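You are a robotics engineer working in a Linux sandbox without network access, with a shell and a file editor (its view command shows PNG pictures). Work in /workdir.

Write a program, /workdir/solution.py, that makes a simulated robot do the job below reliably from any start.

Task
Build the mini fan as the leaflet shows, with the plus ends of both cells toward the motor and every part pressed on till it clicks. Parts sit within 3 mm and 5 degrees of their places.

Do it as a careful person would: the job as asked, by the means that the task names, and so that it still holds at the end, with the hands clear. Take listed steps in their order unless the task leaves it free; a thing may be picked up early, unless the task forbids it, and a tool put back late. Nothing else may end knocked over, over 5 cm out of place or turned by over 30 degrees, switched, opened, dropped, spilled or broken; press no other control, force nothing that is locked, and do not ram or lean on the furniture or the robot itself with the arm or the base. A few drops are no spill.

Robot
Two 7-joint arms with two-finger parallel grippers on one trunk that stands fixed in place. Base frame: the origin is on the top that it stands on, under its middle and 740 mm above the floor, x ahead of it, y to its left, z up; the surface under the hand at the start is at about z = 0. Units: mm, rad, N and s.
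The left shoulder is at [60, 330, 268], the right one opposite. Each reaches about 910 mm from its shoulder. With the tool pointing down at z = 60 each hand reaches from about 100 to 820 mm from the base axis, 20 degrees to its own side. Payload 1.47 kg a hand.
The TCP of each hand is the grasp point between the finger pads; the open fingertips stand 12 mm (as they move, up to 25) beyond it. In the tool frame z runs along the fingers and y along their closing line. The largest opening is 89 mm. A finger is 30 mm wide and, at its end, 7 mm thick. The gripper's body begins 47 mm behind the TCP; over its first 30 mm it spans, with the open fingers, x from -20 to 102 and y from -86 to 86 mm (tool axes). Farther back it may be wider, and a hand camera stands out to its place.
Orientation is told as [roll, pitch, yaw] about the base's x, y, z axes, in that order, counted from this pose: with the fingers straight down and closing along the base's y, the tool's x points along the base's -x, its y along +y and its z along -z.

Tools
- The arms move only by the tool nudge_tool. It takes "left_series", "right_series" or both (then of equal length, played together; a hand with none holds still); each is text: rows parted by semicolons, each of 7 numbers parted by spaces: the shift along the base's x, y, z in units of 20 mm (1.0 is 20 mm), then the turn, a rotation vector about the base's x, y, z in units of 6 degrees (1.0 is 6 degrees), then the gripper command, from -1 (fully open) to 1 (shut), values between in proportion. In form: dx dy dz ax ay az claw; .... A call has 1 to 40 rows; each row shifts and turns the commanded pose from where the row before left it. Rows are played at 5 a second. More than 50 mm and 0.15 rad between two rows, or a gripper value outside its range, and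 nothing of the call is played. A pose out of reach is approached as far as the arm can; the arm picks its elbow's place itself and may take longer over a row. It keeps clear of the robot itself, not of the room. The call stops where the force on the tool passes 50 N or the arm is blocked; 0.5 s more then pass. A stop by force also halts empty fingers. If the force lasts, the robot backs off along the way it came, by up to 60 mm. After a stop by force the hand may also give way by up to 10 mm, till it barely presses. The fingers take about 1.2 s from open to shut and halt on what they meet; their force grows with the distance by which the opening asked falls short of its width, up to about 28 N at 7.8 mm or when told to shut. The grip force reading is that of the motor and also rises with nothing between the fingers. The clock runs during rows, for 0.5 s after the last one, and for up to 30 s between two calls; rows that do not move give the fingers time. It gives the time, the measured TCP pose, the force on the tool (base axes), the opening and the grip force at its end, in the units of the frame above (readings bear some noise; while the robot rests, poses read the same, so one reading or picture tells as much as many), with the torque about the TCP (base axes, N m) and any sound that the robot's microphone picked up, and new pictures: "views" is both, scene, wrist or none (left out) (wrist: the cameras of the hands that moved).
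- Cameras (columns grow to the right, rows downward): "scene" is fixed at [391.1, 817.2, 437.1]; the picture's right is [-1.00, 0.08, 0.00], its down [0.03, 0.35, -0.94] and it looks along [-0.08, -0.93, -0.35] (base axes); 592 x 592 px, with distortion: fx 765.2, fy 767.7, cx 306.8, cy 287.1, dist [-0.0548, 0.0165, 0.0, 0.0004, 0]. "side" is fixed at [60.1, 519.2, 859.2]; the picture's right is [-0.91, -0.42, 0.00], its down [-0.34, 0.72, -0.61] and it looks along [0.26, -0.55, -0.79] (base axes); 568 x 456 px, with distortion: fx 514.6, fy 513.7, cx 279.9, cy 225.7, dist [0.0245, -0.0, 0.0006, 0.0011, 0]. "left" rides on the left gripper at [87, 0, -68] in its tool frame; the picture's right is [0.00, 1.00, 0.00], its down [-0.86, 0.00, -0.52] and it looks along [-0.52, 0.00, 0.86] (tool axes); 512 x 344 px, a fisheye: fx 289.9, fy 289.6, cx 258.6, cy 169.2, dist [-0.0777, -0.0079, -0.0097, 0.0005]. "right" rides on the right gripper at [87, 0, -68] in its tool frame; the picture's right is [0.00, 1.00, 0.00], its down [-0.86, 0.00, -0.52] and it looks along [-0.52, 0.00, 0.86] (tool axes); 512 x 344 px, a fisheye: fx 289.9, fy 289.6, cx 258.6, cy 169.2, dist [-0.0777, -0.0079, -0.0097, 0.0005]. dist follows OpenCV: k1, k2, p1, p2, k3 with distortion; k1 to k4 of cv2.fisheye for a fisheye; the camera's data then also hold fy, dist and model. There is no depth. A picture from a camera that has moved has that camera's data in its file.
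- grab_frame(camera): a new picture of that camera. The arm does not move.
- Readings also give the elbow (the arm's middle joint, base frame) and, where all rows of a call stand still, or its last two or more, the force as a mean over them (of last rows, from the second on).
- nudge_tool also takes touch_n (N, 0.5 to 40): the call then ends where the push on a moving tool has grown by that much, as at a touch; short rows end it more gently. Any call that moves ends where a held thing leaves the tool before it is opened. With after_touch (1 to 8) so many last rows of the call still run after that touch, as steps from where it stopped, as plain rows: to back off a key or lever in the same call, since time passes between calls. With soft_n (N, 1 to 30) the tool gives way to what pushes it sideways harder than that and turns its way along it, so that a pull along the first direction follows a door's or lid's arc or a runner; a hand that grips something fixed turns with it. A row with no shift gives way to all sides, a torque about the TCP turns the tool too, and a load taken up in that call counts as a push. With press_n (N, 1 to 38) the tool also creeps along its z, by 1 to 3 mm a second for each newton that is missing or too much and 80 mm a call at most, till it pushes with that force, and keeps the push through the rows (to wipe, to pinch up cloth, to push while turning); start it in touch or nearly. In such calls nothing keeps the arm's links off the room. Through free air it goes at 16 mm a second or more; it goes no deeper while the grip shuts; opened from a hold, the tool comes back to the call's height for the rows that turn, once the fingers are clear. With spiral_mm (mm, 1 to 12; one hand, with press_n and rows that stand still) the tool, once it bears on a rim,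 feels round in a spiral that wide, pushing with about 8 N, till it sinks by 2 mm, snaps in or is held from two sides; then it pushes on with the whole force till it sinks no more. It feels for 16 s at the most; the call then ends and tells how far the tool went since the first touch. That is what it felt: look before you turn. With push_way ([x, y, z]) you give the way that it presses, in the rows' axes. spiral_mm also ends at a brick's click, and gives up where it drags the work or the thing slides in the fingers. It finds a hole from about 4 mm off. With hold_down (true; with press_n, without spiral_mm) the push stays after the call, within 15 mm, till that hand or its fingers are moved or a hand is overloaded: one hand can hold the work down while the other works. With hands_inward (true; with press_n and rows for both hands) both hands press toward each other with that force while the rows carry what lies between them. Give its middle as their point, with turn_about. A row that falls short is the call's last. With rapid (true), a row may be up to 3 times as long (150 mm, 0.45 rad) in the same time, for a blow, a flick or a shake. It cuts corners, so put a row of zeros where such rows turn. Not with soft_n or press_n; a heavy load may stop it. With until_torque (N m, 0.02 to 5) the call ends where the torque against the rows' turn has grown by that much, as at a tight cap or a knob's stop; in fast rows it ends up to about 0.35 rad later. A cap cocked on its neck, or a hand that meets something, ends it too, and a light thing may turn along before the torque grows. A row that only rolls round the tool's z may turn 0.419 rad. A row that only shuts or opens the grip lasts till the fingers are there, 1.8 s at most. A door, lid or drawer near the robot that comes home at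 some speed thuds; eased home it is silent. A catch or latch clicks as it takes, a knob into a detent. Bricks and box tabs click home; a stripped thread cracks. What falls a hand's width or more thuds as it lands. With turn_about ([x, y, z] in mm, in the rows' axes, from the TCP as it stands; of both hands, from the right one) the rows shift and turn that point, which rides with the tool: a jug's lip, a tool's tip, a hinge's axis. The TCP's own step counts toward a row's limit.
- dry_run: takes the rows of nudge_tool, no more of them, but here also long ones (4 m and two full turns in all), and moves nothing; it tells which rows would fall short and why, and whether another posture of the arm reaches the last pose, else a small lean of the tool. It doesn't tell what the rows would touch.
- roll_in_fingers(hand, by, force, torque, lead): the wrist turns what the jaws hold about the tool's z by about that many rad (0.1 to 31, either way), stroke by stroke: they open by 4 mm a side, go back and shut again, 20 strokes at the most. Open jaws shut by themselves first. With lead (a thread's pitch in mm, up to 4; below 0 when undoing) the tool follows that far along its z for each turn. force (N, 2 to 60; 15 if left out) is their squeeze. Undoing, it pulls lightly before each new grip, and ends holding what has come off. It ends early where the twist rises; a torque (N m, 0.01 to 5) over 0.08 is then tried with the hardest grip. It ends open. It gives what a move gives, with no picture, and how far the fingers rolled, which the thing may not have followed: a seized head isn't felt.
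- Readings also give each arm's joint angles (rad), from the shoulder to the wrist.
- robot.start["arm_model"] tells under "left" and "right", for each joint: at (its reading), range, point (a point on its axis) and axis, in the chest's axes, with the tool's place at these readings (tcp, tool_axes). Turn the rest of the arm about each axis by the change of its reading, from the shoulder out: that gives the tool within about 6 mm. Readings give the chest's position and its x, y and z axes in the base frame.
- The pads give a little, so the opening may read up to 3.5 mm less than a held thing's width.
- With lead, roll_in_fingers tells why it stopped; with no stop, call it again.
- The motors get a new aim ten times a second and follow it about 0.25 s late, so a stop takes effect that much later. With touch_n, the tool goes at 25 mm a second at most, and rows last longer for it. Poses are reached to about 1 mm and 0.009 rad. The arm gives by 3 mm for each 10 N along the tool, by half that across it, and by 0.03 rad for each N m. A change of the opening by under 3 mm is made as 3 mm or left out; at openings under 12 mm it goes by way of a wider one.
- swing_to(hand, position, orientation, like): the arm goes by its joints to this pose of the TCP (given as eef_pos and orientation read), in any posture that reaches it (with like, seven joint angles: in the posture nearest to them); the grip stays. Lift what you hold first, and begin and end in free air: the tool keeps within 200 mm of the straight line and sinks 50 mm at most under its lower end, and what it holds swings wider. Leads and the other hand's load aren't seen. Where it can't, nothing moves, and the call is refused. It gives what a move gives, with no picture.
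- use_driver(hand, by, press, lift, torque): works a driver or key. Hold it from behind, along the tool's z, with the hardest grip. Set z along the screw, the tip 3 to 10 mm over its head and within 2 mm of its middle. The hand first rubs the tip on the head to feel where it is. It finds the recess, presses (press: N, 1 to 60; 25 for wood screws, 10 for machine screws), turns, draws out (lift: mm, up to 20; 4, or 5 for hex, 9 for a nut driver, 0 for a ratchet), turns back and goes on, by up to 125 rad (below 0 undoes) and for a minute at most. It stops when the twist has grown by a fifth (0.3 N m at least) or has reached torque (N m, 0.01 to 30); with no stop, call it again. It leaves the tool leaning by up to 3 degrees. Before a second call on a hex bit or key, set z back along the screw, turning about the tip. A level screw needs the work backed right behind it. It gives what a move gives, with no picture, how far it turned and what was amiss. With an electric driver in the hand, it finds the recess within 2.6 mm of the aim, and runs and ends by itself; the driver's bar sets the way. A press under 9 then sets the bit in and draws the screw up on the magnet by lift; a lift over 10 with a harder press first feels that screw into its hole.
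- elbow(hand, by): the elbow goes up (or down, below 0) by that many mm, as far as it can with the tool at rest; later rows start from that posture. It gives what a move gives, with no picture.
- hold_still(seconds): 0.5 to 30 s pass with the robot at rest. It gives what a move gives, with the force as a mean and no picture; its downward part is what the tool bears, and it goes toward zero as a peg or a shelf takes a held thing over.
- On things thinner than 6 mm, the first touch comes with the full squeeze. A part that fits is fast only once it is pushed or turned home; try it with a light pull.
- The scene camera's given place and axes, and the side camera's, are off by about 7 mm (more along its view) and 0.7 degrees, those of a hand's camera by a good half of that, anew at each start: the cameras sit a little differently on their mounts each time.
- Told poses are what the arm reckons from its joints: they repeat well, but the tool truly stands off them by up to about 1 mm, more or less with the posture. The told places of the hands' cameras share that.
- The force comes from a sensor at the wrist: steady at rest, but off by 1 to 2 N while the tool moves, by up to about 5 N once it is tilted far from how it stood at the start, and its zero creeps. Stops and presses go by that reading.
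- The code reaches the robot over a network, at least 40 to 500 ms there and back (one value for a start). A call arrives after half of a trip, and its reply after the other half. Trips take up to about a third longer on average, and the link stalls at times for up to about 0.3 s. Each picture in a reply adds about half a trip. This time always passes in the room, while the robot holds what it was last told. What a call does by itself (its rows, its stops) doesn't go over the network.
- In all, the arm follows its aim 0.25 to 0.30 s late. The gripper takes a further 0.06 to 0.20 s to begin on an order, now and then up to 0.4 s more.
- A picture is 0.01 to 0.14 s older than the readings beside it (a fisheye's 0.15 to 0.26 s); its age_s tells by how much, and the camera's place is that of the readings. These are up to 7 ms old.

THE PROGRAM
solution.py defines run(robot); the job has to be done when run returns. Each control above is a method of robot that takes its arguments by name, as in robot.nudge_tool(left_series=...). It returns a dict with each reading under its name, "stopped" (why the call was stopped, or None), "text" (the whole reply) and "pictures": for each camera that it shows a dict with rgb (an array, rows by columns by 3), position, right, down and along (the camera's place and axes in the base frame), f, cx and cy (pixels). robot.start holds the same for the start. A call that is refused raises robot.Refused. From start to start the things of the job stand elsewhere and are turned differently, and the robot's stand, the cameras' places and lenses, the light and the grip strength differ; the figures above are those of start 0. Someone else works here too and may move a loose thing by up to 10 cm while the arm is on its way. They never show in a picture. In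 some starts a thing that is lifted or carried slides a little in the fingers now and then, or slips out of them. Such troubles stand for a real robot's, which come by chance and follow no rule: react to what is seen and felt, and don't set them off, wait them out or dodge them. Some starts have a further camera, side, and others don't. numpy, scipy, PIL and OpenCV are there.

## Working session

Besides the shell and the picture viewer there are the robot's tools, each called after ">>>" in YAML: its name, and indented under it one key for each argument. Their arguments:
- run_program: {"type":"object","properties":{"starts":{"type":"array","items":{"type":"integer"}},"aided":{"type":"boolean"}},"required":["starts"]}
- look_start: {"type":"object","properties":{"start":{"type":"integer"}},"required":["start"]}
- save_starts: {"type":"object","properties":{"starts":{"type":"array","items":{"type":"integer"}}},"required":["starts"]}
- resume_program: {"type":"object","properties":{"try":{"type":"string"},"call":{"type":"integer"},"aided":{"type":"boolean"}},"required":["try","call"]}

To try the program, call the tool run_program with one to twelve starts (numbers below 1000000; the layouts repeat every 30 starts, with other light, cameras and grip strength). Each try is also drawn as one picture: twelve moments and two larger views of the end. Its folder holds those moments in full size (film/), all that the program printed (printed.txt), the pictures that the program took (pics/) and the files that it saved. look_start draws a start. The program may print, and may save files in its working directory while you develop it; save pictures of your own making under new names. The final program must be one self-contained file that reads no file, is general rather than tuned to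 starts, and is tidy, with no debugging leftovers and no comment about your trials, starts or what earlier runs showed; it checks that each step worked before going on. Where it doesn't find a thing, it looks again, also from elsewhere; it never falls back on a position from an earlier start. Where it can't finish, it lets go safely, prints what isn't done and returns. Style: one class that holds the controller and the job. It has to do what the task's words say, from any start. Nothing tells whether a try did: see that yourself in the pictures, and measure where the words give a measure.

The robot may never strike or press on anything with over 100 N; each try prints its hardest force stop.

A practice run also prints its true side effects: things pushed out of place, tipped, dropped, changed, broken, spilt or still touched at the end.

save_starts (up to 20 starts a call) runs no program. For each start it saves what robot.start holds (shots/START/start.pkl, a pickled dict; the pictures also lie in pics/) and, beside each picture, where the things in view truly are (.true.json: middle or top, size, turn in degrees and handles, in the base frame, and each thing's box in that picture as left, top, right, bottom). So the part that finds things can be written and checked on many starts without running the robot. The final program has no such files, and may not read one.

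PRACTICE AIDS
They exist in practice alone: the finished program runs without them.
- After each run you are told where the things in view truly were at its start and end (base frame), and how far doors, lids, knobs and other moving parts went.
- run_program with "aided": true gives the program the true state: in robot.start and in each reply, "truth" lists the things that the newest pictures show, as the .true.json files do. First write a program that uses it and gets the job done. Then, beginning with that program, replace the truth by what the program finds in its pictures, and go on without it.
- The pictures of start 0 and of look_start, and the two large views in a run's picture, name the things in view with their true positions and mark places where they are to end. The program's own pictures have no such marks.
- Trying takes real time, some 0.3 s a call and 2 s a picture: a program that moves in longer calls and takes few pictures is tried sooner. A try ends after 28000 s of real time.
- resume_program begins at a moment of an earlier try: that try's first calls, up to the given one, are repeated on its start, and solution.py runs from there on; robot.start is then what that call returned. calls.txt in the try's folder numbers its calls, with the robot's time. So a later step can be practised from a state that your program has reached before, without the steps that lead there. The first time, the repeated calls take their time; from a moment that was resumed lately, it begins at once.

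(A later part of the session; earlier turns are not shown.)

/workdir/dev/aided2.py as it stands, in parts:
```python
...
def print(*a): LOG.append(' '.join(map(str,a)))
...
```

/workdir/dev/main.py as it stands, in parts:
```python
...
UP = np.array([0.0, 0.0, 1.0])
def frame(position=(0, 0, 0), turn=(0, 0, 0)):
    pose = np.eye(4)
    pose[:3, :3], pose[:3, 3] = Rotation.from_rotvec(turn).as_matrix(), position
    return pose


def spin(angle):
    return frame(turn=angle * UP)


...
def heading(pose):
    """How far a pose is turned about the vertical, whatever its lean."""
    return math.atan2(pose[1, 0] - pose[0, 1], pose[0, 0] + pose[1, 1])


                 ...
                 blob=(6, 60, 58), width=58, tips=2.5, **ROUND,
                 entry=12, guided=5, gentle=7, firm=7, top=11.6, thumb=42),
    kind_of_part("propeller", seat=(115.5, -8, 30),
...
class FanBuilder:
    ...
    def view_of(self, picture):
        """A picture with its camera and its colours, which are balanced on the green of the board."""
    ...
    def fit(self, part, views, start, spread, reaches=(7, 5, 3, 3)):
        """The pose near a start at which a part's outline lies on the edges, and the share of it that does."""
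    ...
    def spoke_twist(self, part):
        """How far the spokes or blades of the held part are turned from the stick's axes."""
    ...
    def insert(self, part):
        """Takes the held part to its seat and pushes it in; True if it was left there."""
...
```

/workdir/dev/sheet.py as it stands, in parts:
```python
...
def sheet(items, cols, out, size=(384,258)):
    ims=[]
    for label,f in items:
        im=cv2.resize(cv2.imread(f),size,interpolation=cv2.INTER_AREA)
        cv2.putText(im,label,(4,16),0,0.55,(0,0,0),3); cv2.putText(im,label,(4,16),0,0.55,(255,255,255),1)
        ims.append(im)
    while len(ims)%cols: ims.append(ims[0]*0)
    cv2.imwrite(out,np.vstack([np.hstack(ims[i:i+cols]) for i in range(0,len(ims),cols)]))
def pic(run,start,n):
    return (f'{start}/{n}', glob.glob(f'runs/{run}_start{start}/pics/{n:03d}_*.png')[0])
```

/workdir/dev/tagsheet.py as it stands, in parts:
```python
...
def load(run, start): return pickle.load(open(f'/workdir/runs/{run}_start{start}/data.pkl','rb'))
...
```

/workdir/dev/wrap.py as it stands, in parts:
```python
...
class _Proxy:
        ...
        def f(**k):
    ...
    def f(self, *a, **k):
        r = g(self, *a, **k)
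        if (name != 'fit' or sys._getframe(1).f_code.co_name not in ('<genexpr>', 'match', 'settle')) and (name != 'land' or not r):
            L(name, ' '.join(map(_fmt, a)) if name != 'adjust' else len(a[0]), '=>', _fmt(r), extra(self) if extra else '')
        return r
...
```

```bash
cd /workdir && for s in 105 0 1 2 3 4 5 6 7 8 9 154; do echo "== $s $(grep -c 'press dish' runs/065_start$s/log.txt)"; grep -E "^[0-9.]+ push dish.* 28 =>" runs/065_start$s/log.txt | sed -E 's/^.*=> //; s/\(([-0-9.]+),([-0-9.]+)\|[^|]*\|([^)]*)\)/[\3]/g' | cut -c1-330; done
```

```text
== 105 1
0.11 7.1:0 5.8:0 3.8:0 1.6:0 1.3:6[0.01,0.07] 1.2:8[0.01,0.05] 0.6:11[0.00,0.04] 0.1:13[0.02,0.05] 0.4:2[0.05,0.06]
== 0 1
-0.19 7.4:-0 5.1:-0 2.6:-0 1.7:-0 1.3:4[-0.06,-0.04] 1.2:7[0.03,0.03] 1.2:8[0.03,-0.06] -0.2:11[0.01,-0.04] 0.7:3[0.00,-0.03]
== 1 1
-0.29 6.8:0 5.1:0 2.9:-0 1.7:2[-0.09,-0.04] 1.7:4[-0.09,0.00] 1.6:6[-0.11,-0.03] 1.3:11[-0.15,0.05] 1.2:12[-0.11,-0.01] 1.1:15[-0.11,-0.01] -0.3:19[-0.12,-0.03] 0.5:0
== 2 1
0.51 7.2:-0 5.3:0 3.2:0 2.1:3[0.03,0.08] 2.0:5[0.02,0.08] 1.9:7[0.02,0.06] 1.7:10[0.02,0.11] 0.5:13[-0.07,-0.02] 1.0:3[0.01,0.03]
== 3 1
0.31 7.4:0 5.4:0 3.3:0 1.6:1 1.6:2[-0.02,-0.01] 1.5:5[-0.04,0.02] 1.4:6[-0.05,-0.01] 1.2:10[-0.05,0.06] 0.3:9[0.04,-0.09] 0.2:1[-0.01,-0.11]
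== 4 1
0.51 7.4:0 5.2:-0 3.2:-0 1.6:1 1.5:2[-0.02,-0.05] 1.4:6[-0.07,0.00] 1.2:9[-0.02,-0.09] 1.1:12[-0.07,-0.13] 0.5:11[-0.02,-0.13] 0.6:0
== 5 1
0.51 6.8:-0 4.7:-0 2.4:0 1.6:1 1.4:5[-0.03,0.02] 1.3:8[-0.05,-0.02] 1.2:9[0.01,0.03] 0.9:11[-0.01,0.06] 0.5:15[-0.02,0.04] 0.4:0
== 6 1
-0.39 7.3:0 5.3:1 3.1:-0 1.2:0 0.9:4[0.05,0.01] 0.8:7[0.06,0.03] 0.7:10[0.03,0.06] 0.3:12[0.02,0.08] -0.4:15[0.02,-0.07] -0.3:1
== 7 1
-2.89 7.9:0 5.5:0 3.7:0 1.7:0 1.4:4[0.00,0.07] 1.3:6[-0.02,0.06] 1.2:8[-0.02,0.07] 1.1:12[-0.03,0.06] 1.1:13[-0.03,0.00] 0.9:15[-0.05,-0.01] -2.9:11[0.04,-0.06] 1.3:2[0.01,-0.02]
== 8 1
0.51 6.8:0 4.6:0 2.5:0 1.6:1 1.3:6[-0.01,0.07] -0.6:8[-0.02,0.03] 0.5:8[0.09,0.05] 0.4:-0
== 9 1
-0.09 6.6:0 4.7:0 2.7:0 1.4:2[-0.08,-0.02] 1.3:4[-0.08,-0.03] 1.3:4[-0.08,-0.01] 1.2:6[-0.08,0.00] 1.0:10[-0.13,0.05] 0.9:11[-0.11,0.04] -0.1:14[-0.16,0.05] 0.2:3[-0.06,0.00]
== 154 1
-0.19 6.6:0 4.6:0 2.5:0 1.5:3[-0.04,-0.03] 1.4:5[-0.04,-0.04] 1.3:7[0.00,-0.02] 1.0:12[-0.05,0.01] 1.0:14[-0.07,0.00] -0.2:15[-0.07,-0.04] 0.3:2[0.02,-0.04]
```

```bash
cd /workdir && for s in 105 0 1 2 3 4 5 6 7 8 9 154; do echo "$s $(grep -E 'pic [0-9]+ [01]_inspect' runs/065_start$s/log.txt | sed -E 's/.*STICK //' | tr '\n' ' ')"; done; grep -E "^[0-9.]+ push dish.* 28 =>" runs/065_start7/log.txt | cut -c1-700; python - <<'EOF'
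import sys; sys.path.insert(0,'/workdir/dev')
import pickle, cv2, numpy as np
d=pickle.load(open('/workdir/runs/065_start7/data.pkl','rb'))
ims=[p['pic']['rgb'] for p in d[-2:]]
cv2.imwrite('/workdir/m1.png',cv2.resize(np.hstack(ims)[...,::-1],None,fx=1.5,fy=1.5))
EOF
```

```text
105 [308.0, 95.0] -90.0 t0 z25.0'] [308.0, 96.0] -90.0 t0 z25.0'] [308.0, 96.0] -90.0 t0 z25.0'] 
0 [308.0, 46.0] -90.0 t0 z25.0'] [308.0, 46.0] -90.0 t0 z25.0'] [308.0, 46.0] -90.0 t0 z25.0'] 
1 [357.0, 45.0] -90.0 t0 z25.0'] [358.0, 45.0] -90.0 t0 z25.0'] [358.0, 45.0] -90.0 t0 z25.0'] 
2 [357.0, 46.0] -90.0 t0 z25.0'] [358.0, 46.0] -90.0 t0 z25.0'] [358.0, 46.0] -90.0 t0 z25.0'] 
3 [357.0, 145.0] -90.0 t0 z25.0'] [357.0, 145.0] -90.0 t0 z25.0'] [357.0, 145.0] -90.0 t0 z25.0'] 
4 [308.0, -4.0] -90.0 t0 z25.0'] [307.0, -4.0] -90.0 t0 z25.0'] [307.0, -4.0] -90.0 t0 z25.0'] 
5 [358.0, -5.0] -90.0 t0 z25.0'] [358.0, -4.0] -90.0 t0 z25.0'] [358.0, -4.0] -90.0 t0 z25.0'] 
6 [357.0, 44.0] -90.0 t0 z25.0'] [358.0, 45.0] -90.0 t0 z25.0'] [358.0, 45.0] -90.0 t0 z25.0'] 
7 [357.0, 46.0] -90.0 t0 z25.0'] [357.0, 46.0] -90.0 t0 z25.0'] [358.0, 46.0] -90.0 t0 z25.0'] 
8 [307.0, 94.0] -90.0 t0 z25.0'] [308.0, 95.0] -90.0 t0 z25.0'] [308.0, 96.0] -90.0 t0 z25.0'] 
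9 [357.0, 45.0] -90.0 t0 z25.0'] [357.0, 46.0] -90.0 t0 z25.0'] [357.0, 46.0] -90.0 t0 z25.0'] 
154 [307.0, -5.0] -90.0 t0 z25.0'] [307.0, -6.0] -90.0 t0 z25.0'] [307.0, -6.0] -90.0 t0 z25.0'] 
274.2 push dish~58 P(352.1,-35.2,76.9|0.0,0.0,-90.0) 28 => -2.89 7.9:0 5.5:0 3.7:0 1.7:0 1.4:4(0.5,-0.4|-1,-1|0.00,0.07) 1.3:6(0.4,-0.3|-0,-2|-0.02,0.06) 1.2:8(0.5,-0.4|-1,-1|-0.02,0.07) 1.1:12(0.3,-0.3|-1,-2|-0.03,0.06) 1.1:13(0.3,-0.4|-0,-1|-0.03,0.00) 0.9:15(0.3,-0.4|-0,-2|-0.05,-0.01) -2.9:11(-0.7,-0.7|-0,1|0.04,-0.06) 1.3:2(-0.3,-0.1|0,0|0.01,-0.02)
```

View /workdir/runs/065_start7/film.png

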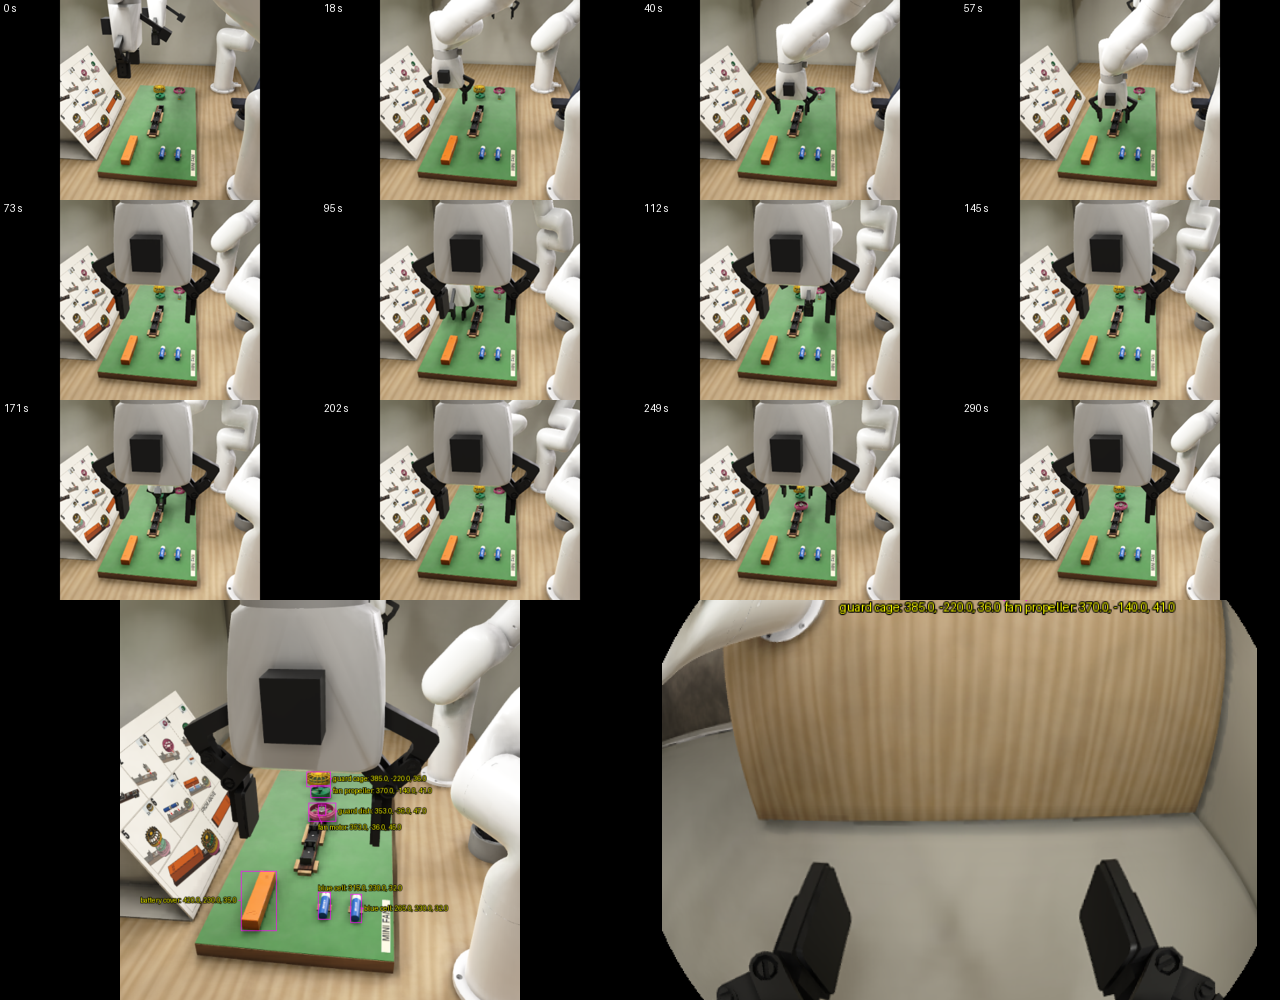

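```bash
cd /workdir && python - <<'EOF'
import pickle, cv2, numpy as np
d=pickle.load(open('/workdir/runs/065_start7/data.pkl','rb'))
print([p['tag'] for p in d])
c=[p for p in d if p['tag']=='0_calibrate']
ims=[c[8]['pic']['rgb'],c[11]['pic']['rgb'],d[-2]['pic']['rgb'],d[-1]['pic']['rgb']]
cv2.imwrite('/workdir/m1.png',cv2.resize(np.vstack([np.hstack(ims[:2]),np.hstack(ims[2:])])[...,::-1],None,fx=1.4,fy=1.4))
EOF
```

```text
['0_overview', '0_feel_board', '0_calibrate', '0_calibrate', '0_calibrate', '0_calibrate', '0_calibrate', '0_calibrate', '0_overview', '0_feel_board', '0_calibrate', '0_calibrate', '0_calibrate', '0_calibrate', '0_calibrate', '0_calibrate', '0_survey', '0_survey', '0_pick', '0_pick', '0_check_hold', '0_inspect', '1_survey', '1_survey', '1_pick', '1_pick', '1_check_hold', '1_check_hold', '1_inspect', '1_inspect']
```

View /workdir/m1.png

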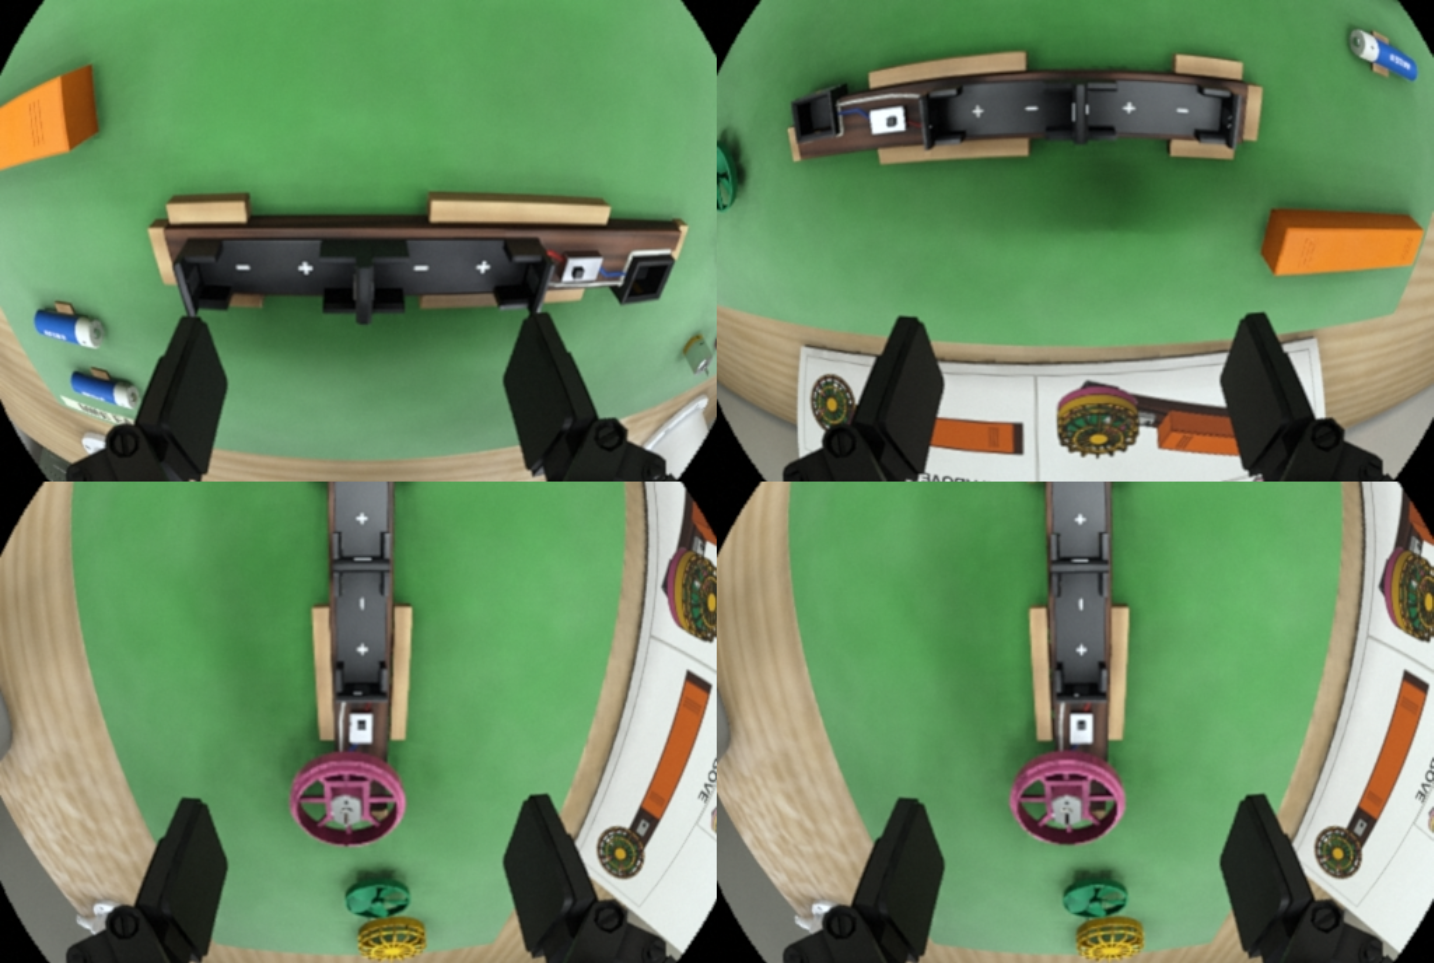

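```bash
cd /workdir && sed -i 's/firm=7, top=11.6, thumb=42)/firm=7, top=11.6, thumb=40)/' dev/main.py && cp dev/main.py solution.py && cp dev/main.py dev/main_v066.py && python -m py_compile solution.py && cat dev/seq.py | head -60
```

```text
import sys, glob, json, os
import numpy as np
for d in sorted(glob.glob(f'runs/{sys.argv[1]}_start*')):
    out=[]
    for f in sorted(glob.glob(d+'/pics/*.json')):
        if 'true' in f: continue
        j=json.load(open(f))
        p=j.get('position')
        n=os.path.basename(f)[:-5]
        out.append((n,p))
    print(d, len(out))
    print('  '+' '.join(f"{n.split('_')[0].lstrip('0')}{n.split('_')[1][0]}:{p[0]:.0f},{p[1]:.0f},{p[2]:.0f}" for n,p in out[14:]))
```

>>> run_program:
  starts: [160,161,162,163,164,165,166,167,168,169,170,171]

```text
start 160: the program ran to its end; ended at 469 s after 428 calls; force stops 0; side effects: none; picture: runs/066_start160/film.png
truly, at the start (base frame, mm): fan motor middle [280.0, -195.0, 42.0], turned -90.0 degrees; guard dish middle [285.0, -270.0, 31.0], turned -90.0 degrees; fan propeller middle [370.0, -190.0, 41.0], turned -90.0 degrees; guard cage middle [385.0, -270.0, 36.0], turned -90.0 degrees; blue cell middle [265.0, 180.0, 32.0], turned -90.0 degrees; blue cell middle [315.0, 180.0, 32.0], turned -90.0 degrees; battery cover middle [420.0, 180.0, 35.0], turned -90.0 degrees; fan stick middle [357.0, -5.0, 38.0], turned -90.0 degrees; mini fan board middle [350.0, -25.0, 21.0], turned -90.0 degrees; mini fan leaflet middle [618.0, -61.0, 133.0], turned -88.0 degrees
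truly, at the end (base frame, mm): fan motor middle [352.0, -86.0, 45.0], turned -90.0 degrees; guard dish middle [352.0, -86.0, 47.0], turned -91.0 degrees; fan propeller middle [352.0, -86.0, 61.0], turned -91.0 degrees; guard cage middle [352.0, -86.0, 60.0], turned -90.0 degrees; blue cell middle [360.0, 58.0, 44.0], turned -90.0 degrees; blue cell middle [360.0, 2.0, 45.0], turned -90.0 degrees; battery cover middle [360.0, 30.0, 45.0], turned -90.0 degrees
The fan is built: all seven parts have clicked.

start 161: the program ran to its end; ended at 595 s after 464 calls; force stops 0; side effects: none; picture: runs/066_start161/film.png
truly, at the start (base frame, mm): fan motor middle [280.0, -145.0, 42.0], turned -90.0 degrees; guard dish middle [285.0, -220.0, 31.0], turned -90.0 degrees; fan propeller middle [370.0, -140.0, 41.0], turned -90.0 degrees; guard cage middle [385.0, -220.0, 36.0], turned -90.0 degrees; blue cell middle [265.0, 230.0, 32.0], turned -90.0 degrees; blue cell middle [315.0, 230.0, 32.0], turned -90.0 degrees; battery cover middle [420.0, 230.0, 35.0], turned -90.0 degrees; fan stick middle [357.0, 45.0, 38.0], turned -90.0 degrees; mini fan board middle [350.0, 25.0, 21.0], turned -90.0 degrees; mini fan leaflet middle [613.0, 20.0, 133.0], turned -91.0 degrees
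truly, at the end (base frame, mm): fan motor middle [352.0, -37.0, 45.0], turned -91.0 degrees; guard dish middle [352.0, -37.0, 47.0], turned -91.0 degrees; fan propeller middle [352.0, -37.0, 61.0], turned -90.0 degrees; guard cage middle [352.0, -37.0, 60.0], turned -91.0 degrees; blue cell middle [360.0, 51.0, 45.0], turned -90.0 degrees; blue cell middle [360.0, 107.0, 44.0], turned -91.0 degrees; battery cover middle [360.0, 79.0, 45.0], turned -90.0 degrees
The fan is built: all seven parts have clicked.

start 162: the program ran to its end; ended at 483 s after 450 calls; force stops 0; side effects: none; picture: runs/066_start162/film.png
truly, at the start (base frame, mm): fan motor middle [280.0, -145.0, 42.0], turned -90.0 degrees; guard dish middle [285.0, -220.0, 31.0], turned -90.0 degrees; fan propeller middle [370.0, -140.0, 41.0], turned -90.0 degrees; guard cage middle [385.0, -220.0, 36.0], turned -90.0 degrees; blue cell middle [265.0, 230.0, 32.0], turned -90.0 degrees; blue cell middle [315.0, 230.0, 32.0], turned -90.0 degrees; battery cover middle [420.0, 230.0, 35.0], turned -90.0 degrees; fan stick middle [357.0, 45.0, 38.0], turned -90.0 degrees; mini fan leaflet middle [625.0, 76.0, 133.0], turned -89.0 degrees; mini fan board middle [350.0, 25.0, 21.0], turned -90.0 degrees
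truly, at the end (base frame, mm): fan motor middle [352.0, -36.0, 45.0], turned -90.0 degrees; guard dish middle [352.0, -36.0, 47.0], turned -90.0 degrees; fan propeller middle [352.0, -36.0, 61.0], turned -90.0 degrees; guard cage middle [352.0, -36.0, 60.0], turned -91.0 degrees; blue cell middle [360.0, 108.0, 44.0], turned -90.0 degrees; battery cover middle [360.0, 80.0, 45.0], turned -90.0 degrees
The fan is built: all seven parts have clicked.

start 163: the program ran to its end; ended at 581 s after 431 calls; force stops 0; side effects: none; picture: runs/066_start163/film.png
truly, at the start (base frame, mm): fan motor middle [230.0, -145.0, 42.0], turned -90.0 degrees; guard dish middle [235.0, -220.0, 31.0], turned -90.0 degrees; fan propeller middle [320.0, -140.0, 41.0], turned -90.0 degrees; guard cage middle [335.0, -220.0, 36.0], turned -90.0 degrees; blue cell middle [215.0, 230.0, 32.0], turned -90.0 degrees; blue cell middle [265.0, 230.0, 32.0], turned -90.0 degrees; battery cover middle [370.0, 230.0, 35.0], turned -90.0 degrees; mini fan leaflet middle [571.0, 36.0, 133.0], turned -89.0 degrees; fan stick middle [307.0, 45.0, 38.0], turned -90.0 degrees; mini fan board middle [300.0, 25.0, 21.0], turned -90.0 degrees
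truly, at the end (base frame, mm): fan motor middle [303.0, -36.0, 45.0], turned -89.0 degrees; guard dish middle [303.0, -36.0, 47.0], turned -90.0 degrees; fan propeller middle [303.0, -36.0, 61.0], turned -89.0 degrees; guard cage middle [303.0, -36.0, 60.0], turned -90.0 degrees; blue cell middle [310.0, 52.0, 45.0], turned -90.0 degrees; blue cell middle [310.0, 108.0, 44.0], turned -89.0 degrees; battery cover middle [310.0, 80.0, 45.0], turned -90.0 degrees
The fan is built: all seven parts have clicked.

start 164: the program ran to its end; ended at 669 s after 475 calls; force stops 0; side effects: none; picture: runs/066_start164/film.png
truly, at the start (base frame, mm): fan motor middle [280.0, -145.0, 42.0], turned -90.0 degrees; guard dish middle [285.0, -220.0, 31.0], turned -90.0 degrees; fan propeller middle [370.0, -140.0, 41.0], turned -90.0 degrees; guard cage middle [385.0, -220.0, 36.0], turned -90.0 degrees; blue cell middle [265.0, 230.0, 32.0], turned -90.0 degrees; blue cell middle [315.0, 230.0, 32.0], turned -90.0 degrees; battery cover middle [420.0, 230.0, 35.0], turned -90.0 degrees; fan stick middle [357.0, 45.0, 38.0], turned -90.0 degrees; mini fan board middle [350.0, 25.0, 21.0], turned -90.0 degrees; mini fan leaflet middle [619.0, 39.0, 133.0], turned -91.0 degrees
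truly, at the end (base frame, mm): fan motor middle [353.0, -36.0, 45.0], turned -90.0 degrees; guard dish middle [353.0, -36.0, 47.0], turned -90.0 degrees; fan propeller middle [353.0, -36.0, 61.0], turned -90.0 degrees; guard cage middle [353.0, -36.0, 60.0], turned -90.0 degrees; blue cell middle [361.0, 52.0, 44.0], turned -90.0 degrees; blue cell middle [361.0, 108.0, 45.0], turned -90.0 degrees; battery cover middle [361.0, 80.0, 45.0], turned -90.0 degrees
The fan is built: all seven parts have clicked.

start 165: the program ran to its end; ended at 493 s after 434 calls; force stops 0; side effects: none; picture: runs/066_start165/film.png
truly, at the start (base frame, mm): fan motor middle [230.0, -95.0, 42.0], turned -90.0 degrees; guard dish middle [235.0, -170.0, 31.0], turned -90.0 degrees; fan propeller middle [320.0, -90.0, 41.0], turned -90.0 degrees; guard cage middle [335.0, -170.0, 36.0], turned -90.0 degrees; blue cell middle [215.0, 280.0, 32.0], turned -90.0 degrees; blue cell middle [265.0, 280.0, 32.0], turned -90.0 degrees; battery cover middle [370.0, 280.0, 35.0], turned -90.0 degrees; mini fan leaflet middle [566.0, 85.0, 133.0], turned -89.0 degrees; fan stick middle [307.0, 95.0, 38.0], turned -90.0 degrees; mini fan board middle [300.0, 75.0, 21.0], turned -90.0 degrees
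truly, at the end (base frame, mm): fan motor middle [302.0, 14.0, 45.0], turned -89.0 degrees; guard dish middle [302.0, 14.0, 47.0], turned -91.0 degrees; fan propeller middle [302.0, 14.0, 61.0], turned -91.0 degrees; guard cage middle [302.0, 14.0, 60.0], turned -90.0 degrees; blue cell middle [310.0, 158.0, 44.0], turned -90.0 degrees; blue cell middle [310.0, 102.0, 45.0], turned -90.0 degrees; battery cover middle [310.0, 130.0, 45.0], turned -90.0 degrees
The fan is built: all seven parts have clicked.

start 166: the program ran to its end; ended at 566 s after 448 calls; force stops 0; side effects: none; picture: runs/066_start166/film.png
truly, at the start (base frame, mm): fan motor middle [280.0, -145.0, 42.0], turned -90.0 degrees; guard dish middle [285.0, -220.0, 31.0], turned -90.0 degrees; fan propeller middle [370.0, -140.0, 41.0], turned -90.0 degrees; guard cage middle [385.0, -220.0, 36.0], turned -90.0 degrees; blue cell middle [265.0, 230.0, 32.0], turned -90.0 degrees; blue cell middle [315.0, 230.0, 32.0], turned -90.0 degrees; battery cover middle [420.0, 230.0, 35.0], turned -90.0 degrees; fan stick middle [357.0, 45.0, 38.0], turned -90.0 degrees; mini fan board middle [350.0, 25.0, 21.0], turned -90.0 degrees; mini fan leaflet middle [620.0, 63.0, 133.0], turned -91.0 degrees
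truly, at the end (base frame, mm): fan motor middle [353.0, -36.0, 45.0], turned -89.0 degrees; guard dish middle [353.0, -36.0, 47.0], turned -91.0 degrees; fan propeller middle [353.0, -36.0, 61.0], turned -90.0 degrees; guard cage middle [353.0, -36.0, 60.0], turned -90.0 degrees; blue cell middle [360.0, 52.0, 44.0], turned -90.0 degrees; blue cell middle [360.0, 108.0, 44.0], turned -90.0 degrees; battery cover middle [360.0, 80.0, 45.0], turned -90.0 degrees
The fan is built: all seven parts have clicked.

start 167: the program ran to its end; ended at 541 s after 509 calls; force stops 0; side effects: none; picture: runs/066_start167/film.png
truly, at the start (base frame, mm): fan motor middle [280.0, -145.0, 42.0], turned -90.0 degrees; guard dish middle [285.0, -220.0, 31.0], turned -90.0 degrees; fan propeller middle [370.0, -140.0, 41.0], turned -90.0 degrees; guard cage middle [385.0, -220.0, 36.0], turned -90.0 degrees; blue cell middle [265.0, 230.0, 32.0], turned -90.0 degrees; blue cell middle [315.0, 230.0, 32.0], turned -90.0 degrees; battery cover middle [420.0, 230.0, 35.0], turned -90.0 degrees; fan stick middle [357.0, 45.0, 38.0], turned -90.0 degrees; mini fan board middle [350.0, 25.0, 21.0], turned -90.0 degrees; mini fan leaflet middle [631.0, 63.0, 133.0], turned -91.0 degrees
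truly, at the end (base frame, mm): fan motor middle [352.0, -36.0, 45.0], turned -90.0 degrees; guard dish middle [352.0, -36.0, 47.0], turned -91.0 degrees; fan propeller middle [352.0, -36.0, 61.0], turned -91.0 degrees; guard cage middle [352.0, -36.0, 60.0], turned -98.0 degrees; blue cell middle [360.0, 52.0, 45.0], turned -90.0 degrees; blue cell middle [360.0, 108.0, 44.0], turned -91.0 degrees; battery cover middle [360.0, 80.0, 45.0], turned -90.0 degrees
The fan is built: all seven parts have clicked.

start 168: the program ran to its end; ended at 547 s after 447 calls; force stops 0; side effects: none; picture: runs/066_start168/film.png
truly, at the start (base frame, mm): fan motor middle [280.0, -145.0, 42.0], turned -90.0 degrees; guard dish middle [285.0, -220.0, 31.0], turned -90.0 degrees; fan propeller middle [370.0, -140.0, 41.0], turned -90.0 degrees; guard cage middle [385.0, -220.0, 36.0], turned -90.0 degrees; blue cell middle [265.0, 230.0, 32.0], turned -90.0 degrees; blue cell middle [315.0, 230.0, 32.0], turned -90.0 degrees; battery cover middle [420.0, 230.0, 35.0], turned -90.0 degrees; fan stick middle [357.0, 45.0, 38.0], turned -90.0 degrees; mini fan board middle [350.0, 25.0, 21.0], turned -90.0 degrees; mini fan leaflet middle [617.0, 50.0, 133.0], turned -91.0 degrees
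truly, at the end (base frame, mm): fan motor middle [352.0, -37.0, 45.0], turned -92.0 degrees; guard dish middle [352.0, -37.0, 47.0], turned -90.0 degrees; fan propeller middle [352.0, -37.0, 61.0], turned -91.0 degrees; guard cage middle [352.0, -37.0, 60.0], turned -90.0 degrees; blue cell middle [360.0, 51.0, 45.0], turned -90.0 degrees; blue cell middle [359.0, 107.0, 45.0], turned -90.0 degrees; battery cover middle [360.0, 79.0, 45.0], turned -90.0 degrees
The fan is built: all seven parts have clicked.

start 169: the program ran to its end; ended at 545 s after 448 calls; force stops 0; side effects: none; picture: runs/066_start169/film.png
truly, at the start (base frame, mm): fan motor middle [280.0, -145.0, 42.0], turned -90.0 degrees; guard dish middle [285.0, -220.0, 31.0], turned -90.0 degrees; fan propeller middle [370.0, -140.0, 41.0], turned -90.0 degrees; guard cage middle [385.0, -220.0, 36.0], turned -90.0 degrees; blue cell middle [265.0, 230.0, 32.0], turned -90.0 degrees; blue cell middle [315.0, 230.0, 32.0], turned -90.0 degrees; battery cover middle [420.0, 230.0, 35.0], turned -90.0 degrees; mini fan leaflet middle [615.0, -14.0, 133.0], turned -90.0 degrees; fan stick middle [357.0, 45.0, 38.0], turned -90.0 degrees; mini fan board middle [350.0, 25.0, 21.0], turned -90.0 degrees
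truly, at the end (base frame, mm): fan motor middle [353.0, -36.0, 45.0], turned -88.0 degrees; guard dish middle [353.0, -36.0, 47.0], turned -90.0 degrees; fan propeller middle [353.0, -36.0, 61.0], turned -90.0 degrees; guard cage middle [353.0, -36.0, 60.0], turned -90.0 degrees; blue cell middle [360.0, 52.0, 45.0], turned -89.0 degrees; blue cell middle [359.0, 108.0, 44.0], turned -89.0 degrees; battery cover middle [360.0, 80.0, 45.0], turned -90.0 degrees
The fan is built: all seven parts have clicked.

start 170: the program ran to its end; ended at 492 s after 457 calls; force stops 0; side effects: none; picture: runs/066_start170/film.png
truly, at the start (base frame, mm): fan motor middle [280.0, -145.0, 42.0], turned -90.0 degrees; guard dish middle [285.0, -220.0, 31.0], turned -90.0 degrees; fan propeller middle [370.0, -140.0, 41.0], turned -90.0 degrees; guard cage middle [385.0, -220.0, 36.0], turned -90.0 degrees; blue cell middle [265.0, 230.0, 32.0], turned -90.0 degrees; blue cell middle [315.0, 230.0, 32.0], turned -90.0 degrees; battery cover middle [420.0, 230.0, 35.0], turned -90.0 degrees; mini fan leaflet middle [619.0, 31.0, 133.0], turned -89.0 degrees; fan stick middle [357.0, 45.0, 38.0], turned -90.0 degrees; mini fan board middle [350.0, 25.0, 21.0], turned -90.0 degrees
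truly, at the end (base frame, mm): fan motor middle [353.0, -36.0, 45.0], turned -89.0 degrees; guard dish middle [353.0, -36.0, 47.0], turned -89.0 degrees; fan propeller middle [353.0, -36.0, 61.0], turned -89.0 degrees; guard cage middle [353.0, -36.0, 60.0], turned -90.0 degrees; blue cell middle [360.0, 52.0, 45.0], turned -90.0 degrees; blue cell middle [360.0, 108.0, 45.0], turned -90.0 degrees; battery cover middle [360.0, 80.0, 45.0], turned -90.0 degrees
The fan is built: all seven parts have clicked.

start 171: the program ran to its end; ended at 608 s after 462 calls; force stops 0; side effects: none; picture: runs/066_start171/film.png
truly, at the start (base frame, mm): fan motor middle [280.0, -45.0, 42.0], turned -90.0 degrees; guard dish middle [285.0, -120.0, 31.0], turned -90.0 degrees; fan propeller middle [370.0, -40.0, 41.0], turned -90.0 degrees; guard cage middle [385.0, -120.0, 36.0], turned -90.0 degrees; blue cell middle [265.0, 330.0, 32.0], turned -90.0 degrees; blue cell middle [315.0, 330.0, 32.0], turned -90.0 degrees; battery cover middle [420.0, 330.0, 35.0], turned -90.0 degrees; mini fan leaflet middle [620.0, 167.0, 133.0], turned -93.0 degrees; fan stick middle [357.0, 145.0, 38.0], turned -90.0 degrees; mini fan board middle [350.0, 125.0, 21.0], turned -90.0 degrees
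truly, at the end (base frame, mm): fan motor middle [352.0, 64.0, 45.0], turned -90.0 degrees; guard dish middle [352.0, 64.0, 47.0], turned -90.0 degrees; fan propeller middle [352.0, 64.0, 61.0], turned -89.0 degrees; guard cage middle [352.0, 64.0, 60.0], turned -91.0 degrees; blue cell middle [360.0, 152.0, 44.0], turned -90.0 degrees; blue cell middle [360.0, 208.0, 44.0], turned -90.0 degrees; battery cover middle [360.0, 180.0, 45.0], turned -90.0 degrees
The fan is built: all seven parts have clicked.
```

```bash
cd /workdir && ls runs/066_start167 | head; ls runs/066_start167/pics | grep -c png; head -3 runs/066_start167/calls.txt | cut -c1-300; python dev/seq.py 066 | grep -A1 -E "start16[27]" | cut -c1-1500; cat dev/sheet.py | head -30
```

```text
calls.txt
film
film.png
pics
printed.txt
solution.py
76
1 1.4 s nudge_tool
2 3.5 s swing_to
3 4.6 s nudge_tool
runs/066_start162 73
  85r:354,130,188 89r:395,84,184 92r:432,79,140 96r:360,146,141 100r:290,79,140 103r:329,79,184 108r:280,-112,213 111r:281,-57,168 117r:278,-58,135 120r:278,-58,135 130r:184,-60,368 133r:309,-70,213 137r:309,-13,168 143r:307,-14,135 147r:308,-15,135 151r:354,50,170 177r:360,102,199 181r:288,-186,213 184r:284,-132,168 190r:285,-133,118 193r:285,-133,118 198r:353,51,163 207r:352,50,140 221r:360,103,198 243r:360,103,198 248r:372,-108,213 251r:371,-53,168 258r:370,-52,127 262r:370,-52,127 266r:352,52,165 268r:352,52,166 292r:360,104,198 297r:385,-186,213 300r:386,-133,168 307r:386,-132,117 311r:385,-133,118 315r:352,52,170 317r:352,52,170 337r:360,103,199 345l:184,60,367 350l:363,-24,198 354l:293,206,213 357l:275,147,169 365l:268,142,121 368l:268,142,121 372l:360,-37,156 395l:363,-24,199 399l:317,209,213 402l:318,150,168 410l:317,141,121 413l:317,141,121 417l:361,19,157 444l:362,6,198 448l:424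,171,213 452l:422,146,168 457l:422,141,125 460l:422,141,124 464l:361,-10,159 492l:363,-9,199
--
runs/066_start167 76
  85r:360,125,188 89r:395,80,183 92r:431,79,140 96r:360,146,140 100r:290,80,140 103r:330,80,183 108r:281,-112,214 111r:282,-56,168 119r:281,-57,134 122r:280,-57,134 127r:353,50,170 143r:353,50,170 157r:354,50,169 187r:361,103,199 191r:288,-186,214 195r:287,-132,169 202r:285,-133,117 206r:285,-132,118 210r:354,50,163 222r:353,48,142 236r:361,102,198 258r:361,103,198 262r:375,-108,214 265r:371,-54,168 271r:369,-53,128 274r:369,-53,128 278r:352,51,166 280r:352,51,166 302r:361,104,198 306r:388,-184,213 309r:385,-134,168 315r:385,-133,117 319r:385,-133,117 323r:353,50,169 325r:353,50,169 346r:360,104,198 354l:184,58,368 359l:361,-23,198 363l:292,206,213 367l:275,146,168 372l:265,142,122 375l:266,142,122 379l:360,-37,157 407l:362,-25,197 427l:361,-24,198 432l:318,205,214 435l:315,150,168 440l:315,142,122 443l:316,142,122 447l:360,20,156 475l:361,7,198 480l:423,168,214 483l:421,146,168 488l:420,142,124 491l:420,142,124 498l:184,60,368 502l:428,167,213 505l:425,145,168 512l:426,141,125 515l:426,141,125 519l:361,-7,159 552l:362,-9,198
import sys, glob, cv2, numpy as np
def sheet(items, cols, out, size=(384,258)):
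    ims=[]
    for label,f in items:
        im=cv2.resize(cv2.imread(f),size,interpolation=cv2.INTER_AREA)
        cv2.putText(im,label,(4,16),0,0.55,(0,0,0),3); cv2.putText(im,label,(4,16),0,0.55,(255,255,255),1)
        ims.append(im)
    while len(ims)%cols: ims.append(ims[0]*0)
    cv2.imwrite(out,np.vstack([np.hstack(ims[i:i+cols]) for i in range(0,len(ims),cols)]))
def pic(run,start,n):
    return (f'{start}/{n}', glob.glob(f'runs/{run}_start{start}/pics/{n:03d}_*.png')[0])
```

```bash
cd /workdir && python - <<'EOF'
import sys; sys.path.insert(0,'dev')
from sheet import *
sheet([pic('066',167,n) for n in (315,319,323,325,346)]+[pic('066',162,n) for n in (315,317,337,444)],3,'m1.png',(512,344))
EOF
sed -n '300,330p' runs/066_start167/calls.txt | tr '\n' ';'
```

```text
300 321.2 s nudge_tool;301 322.0 s nudge_tool;302 323.2 s nudge_tool;303 324.8 s nudge_tool;304 326.0 s nudge_tool;305 327.2 s nudge_tool;306 328.4 s nudge_tool;307 329.7 s nudge_tool;308 330.8 s hold_still;309 330.9 s grab_frame;310 332.2 s nudge_tool;311 334.2 s nudge_tool;312 336.6 s swing_to;313 339.0 s swing_to;314 340.6 s nudge_tool;315 341.6 s hold_still;316 341.7 s grab_frame;317 344.0 s swing_to;318 344.8 s nudge_tool;319 346.2 s nudge_tool;320 347.3 s hold_still;321 347.3 s grab_frame;322 348.8 s nudge_tool;323 350.4 s swing_to;324 351.4 s hold_still;325 351.5 s grab_frame;326 353.2 s nudge_tool;327 354.3 s hold_still;328 354.4 s grab_frame;329 354.8 s dry_run;330 356.0 s nudge_tool;
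```

View /workdir/m1.png

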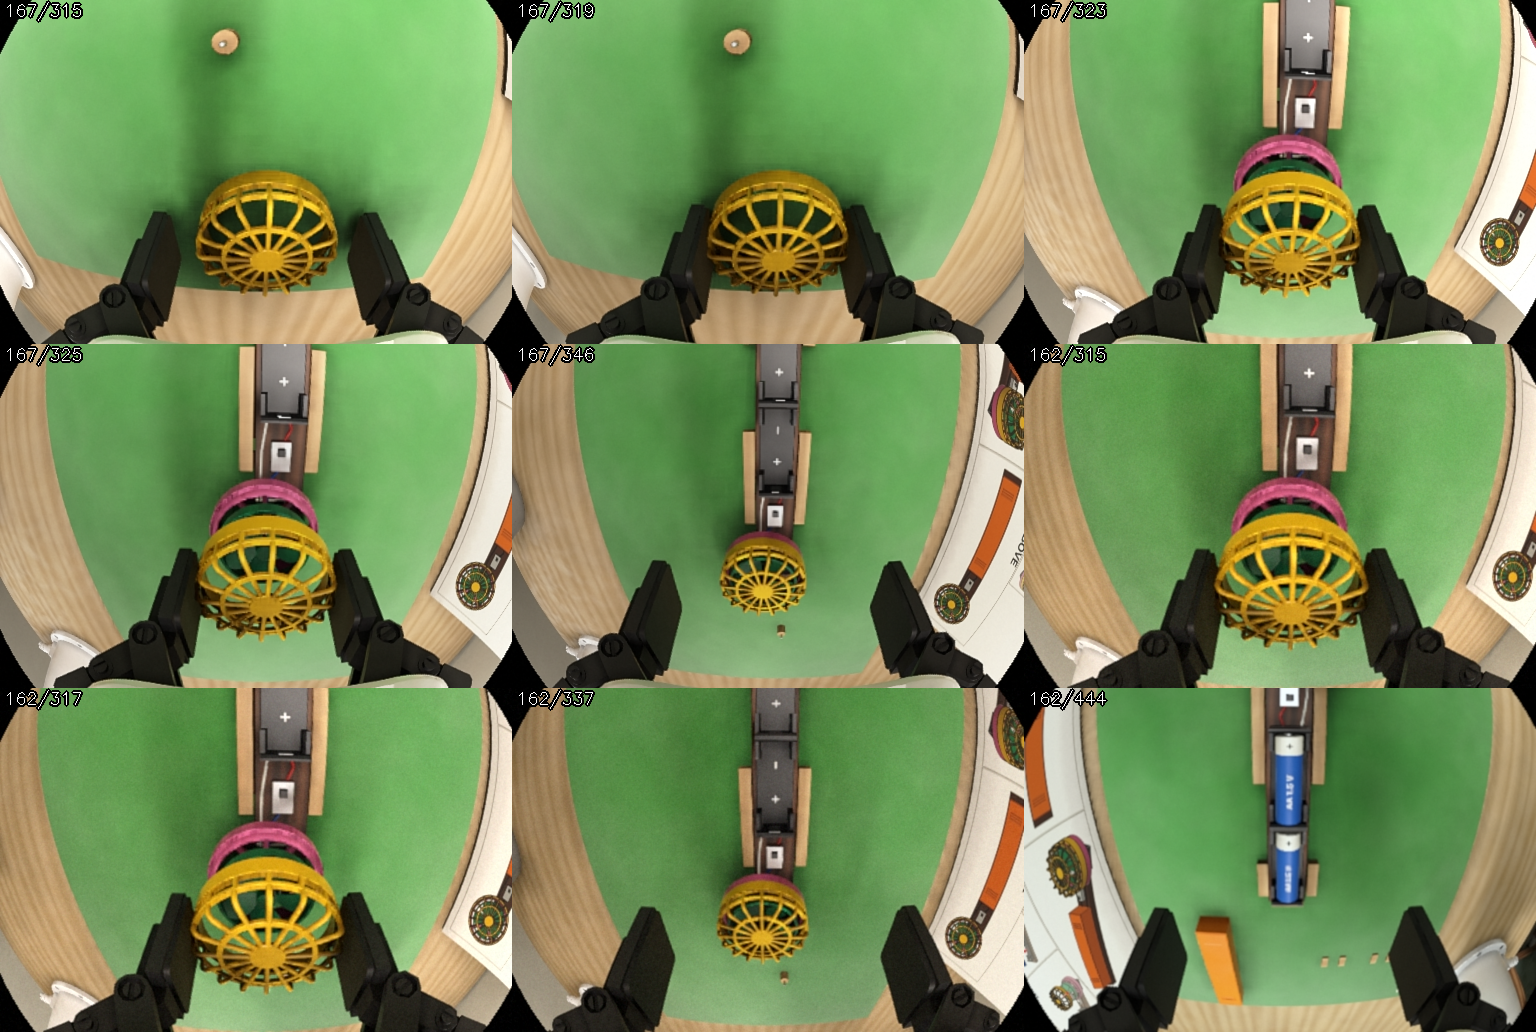

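```bash
cd /workdir && cat dev/spk3.py | head -50; cat runs/066_start167/pics/325_right.json | head -c 900; sed -n '331,360p' runs/066_start167/calls.txt | tr '\n' ';'
```

```text
import sys, glob, json, os, cv2, numpy as np, math
sys.path.insert(0,'dev')
from main import *
class Rob: start={}
b=FanBuilder(Rob())
def view(f):
    j=json.load(open(f[:-4]+'.json')); j['rgb']=cv2.imread(f)[...,::-1].copy()
    b.reading={'right_eef_pos':[0,0,0],'right_orientation':[0,0,0]}; b.arm=b.arms[1]
    return b.view_of(j)
b.arms[1].stick=spin(-math.pi/2)
out={}
for d in sorted(glob.glob('runs/03[679]_start*')):
    fs=sorted(glob.glob(d+'/pics/*_right.png')); z=[json.load(open(f[:-4]+'.json'))['position'][2] for f in fs]
    kp=[k for k in range(2,len(fs)) if 126<z[k-1]<130.5 and 126<z[k-2]<130.5 and 160<z[k]<172][-1]
    kc=[k for k in range(kp+1,len(fs)) if z[k-1]<140 and 165<z[k]<176][-1]
    for part,k,dz,alts in ((PROPELLER,kp,23.8,[(5,16,4)]),(CAGE,kc,22.5,[(16,14,22)])):
        v=view(fs[k])
        hand=v.told@np.linalg.inv(np.array([[0,.857,.516,-87],[1,0,0,0],[0,.516,-.857,68],[0,0,0,1.]]))
        pose,share=b.fit(part,[v],frame(hand[:3,3]-[0,0,dz],-math.pi/2*UP),(6,6,6,.04,.04,.1),(24,16,10,7,5,3,3))
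        b.held=Record(look=pose)
        for a in alts:
          for off in ((0,0,0),(.9,0,0),(-.9,0,0),(0,.9,0),(0,-.9,0)):
            b.held=Record(look=pose@frame(off)); part.spokes=a; out.setdefault((part.name,off),[]).append('%d'%round(math.degrees(b.spoke_twist(part,v))))
for k,v in out.items(): print(k,' '.join(v))
{"position": [353.1, 50.4, 168.9], "right": [1.0, 0.0066, -0.0049], "down": [0.0082, -0.856, 0.5169], "along": [-0.0008, -0.5169, -0.8561], "f": 289.9, "cx": 258.6, "cy": 169.2, "fy": 289.6, "dist": [-0.0777, -0.0079, -0.0097, 0.0005], "model": "fisheye", "age_s": 0.222}331 358.8 s nudge_tool;332 359.8 s hold_still;333 359.9 s grab_frame;334 361.5 s nudge_tool;335 362.6 s hold_still;336 362.7 s grab_frame;337 364.3 s nudge_tool;338 367.1 s nudge_tool;339 368.2 s hold_still;340 368.2 s grab_frame;341 369.5 s nudge_tool;342 370.3 s nudge_tool;343 371.1 s nudge_tool;344 371.9 s nudge_tool;345 372.6 s nudge_tool;346 373.4 s nudge_tool;347 374.2 s nudge_tool;348 375.0 s nudge_tool;349 375.8 s nudge_tool;350 376.5 s nudge_tool;351 377.3 s nudge_tool;352 378.1 s nudge_tool;353 378.9 s nudge_tool;354 379.7 s nudge_tool;355 380.4 s nudge_tool;356 381.2 s nudge_tool;357 382.0 s nudge_tool;358 382.8 s nudge_tool;359 383.6 s nudge_tool;360 384.7 s nudge_tool;
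```

```bash
cd /workdir && cat > /tmp/spk.py <<'EOF'
import sys, glob, json, os, cv2, numpy as np, math
sys.path.insert(0,'dev')
from main import *
class Rob: start={}
b=FanBuilder(Rob())
def view(f):
    j=json.load(open(f[:-4]+'.json')); j['rgb']=cv2.imread(f)[...,::-1].copy()
    b.reading={'right_eef_pos':[0,0,0],'right_orientation':[0,0,0]}; b.arm=b.arms[1]
    v=b.view_of(j); v.hand=v.told@np.linalg.inv(np.array([[0,.857,.516,-87],[1,0,0,0],[0,.516,-.857,68],[0,0,0,1.]])); return v
b.arms[1].stick=spin(-math.pi/2)
for s,ns in ((167,(319,323,325,346)),(162,(311,315,317,337))):
  for n in ns:
    v=view(glob.glob(f'runs/066_start{s}/pics/{n}_right.png')[0])
    start=frame(v.hand[:3,3]-[0,0,22.5],-math.pi/2*UP) if n not in (346,337) else frame([352,-36,49],-math.pi/2*UP)
    pose,share=b.fit(CAGE,[v],start,(6,6,6,.04,.04,.1),(24,16,10,7,5,3,3))
    b.look=lambda: v
    b.held=Record(look=np.linalg.inv(v.hand)@pose)
    print(s,n,(np.linalg.inv(v.hand)@pose)[:3,3].round(1),np.degrees(Rotation.from_matrix(pose[:3,:3]).as_euler('xyz')).round(1),round(share,2),round(math.degrees(b.spoke_twist(CAGE)),1), round(math.degrees(heading(v.hand)),1))
EOF
python /tmp/spk.py
```

```text
167 319 [  1.8   2.8 -29.8] [ -0.   -0.2 -90. ] 0.75 -0.3 -89.6
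167 323 [  2.    2.9 -29.8] [ -0.2   0.1 -90. ] 0.74 -3.7 -89.6
167 325 [  2.    2.9 -29.8] [ -0.3   0.1 -90. ] 0.72 -3.6 -89.6
167 346 [ 54.2  -5.3 -86.8] [  0.3   0.  -90. ] 0.86 -8.3 -89.6
162 311 [ -4.    3.2 -21. ] [  0.4   0.2 -90. ] 0.73 -0.2 -90.0
162 315 [ -3.9   3.2 -21.3] [  0.5  -0.2 -90. ] 0.73 -0.1 -90.0
162 317 [ -3.8   3.2 -21.3] [  0.4  -0.2 -90. ] 0.72 -0.0 -90.0
162 337 [ 47.1  -5.5 -78.3] [  0.1   0.3 -90. ] 0.85 0.5 -90.2
```

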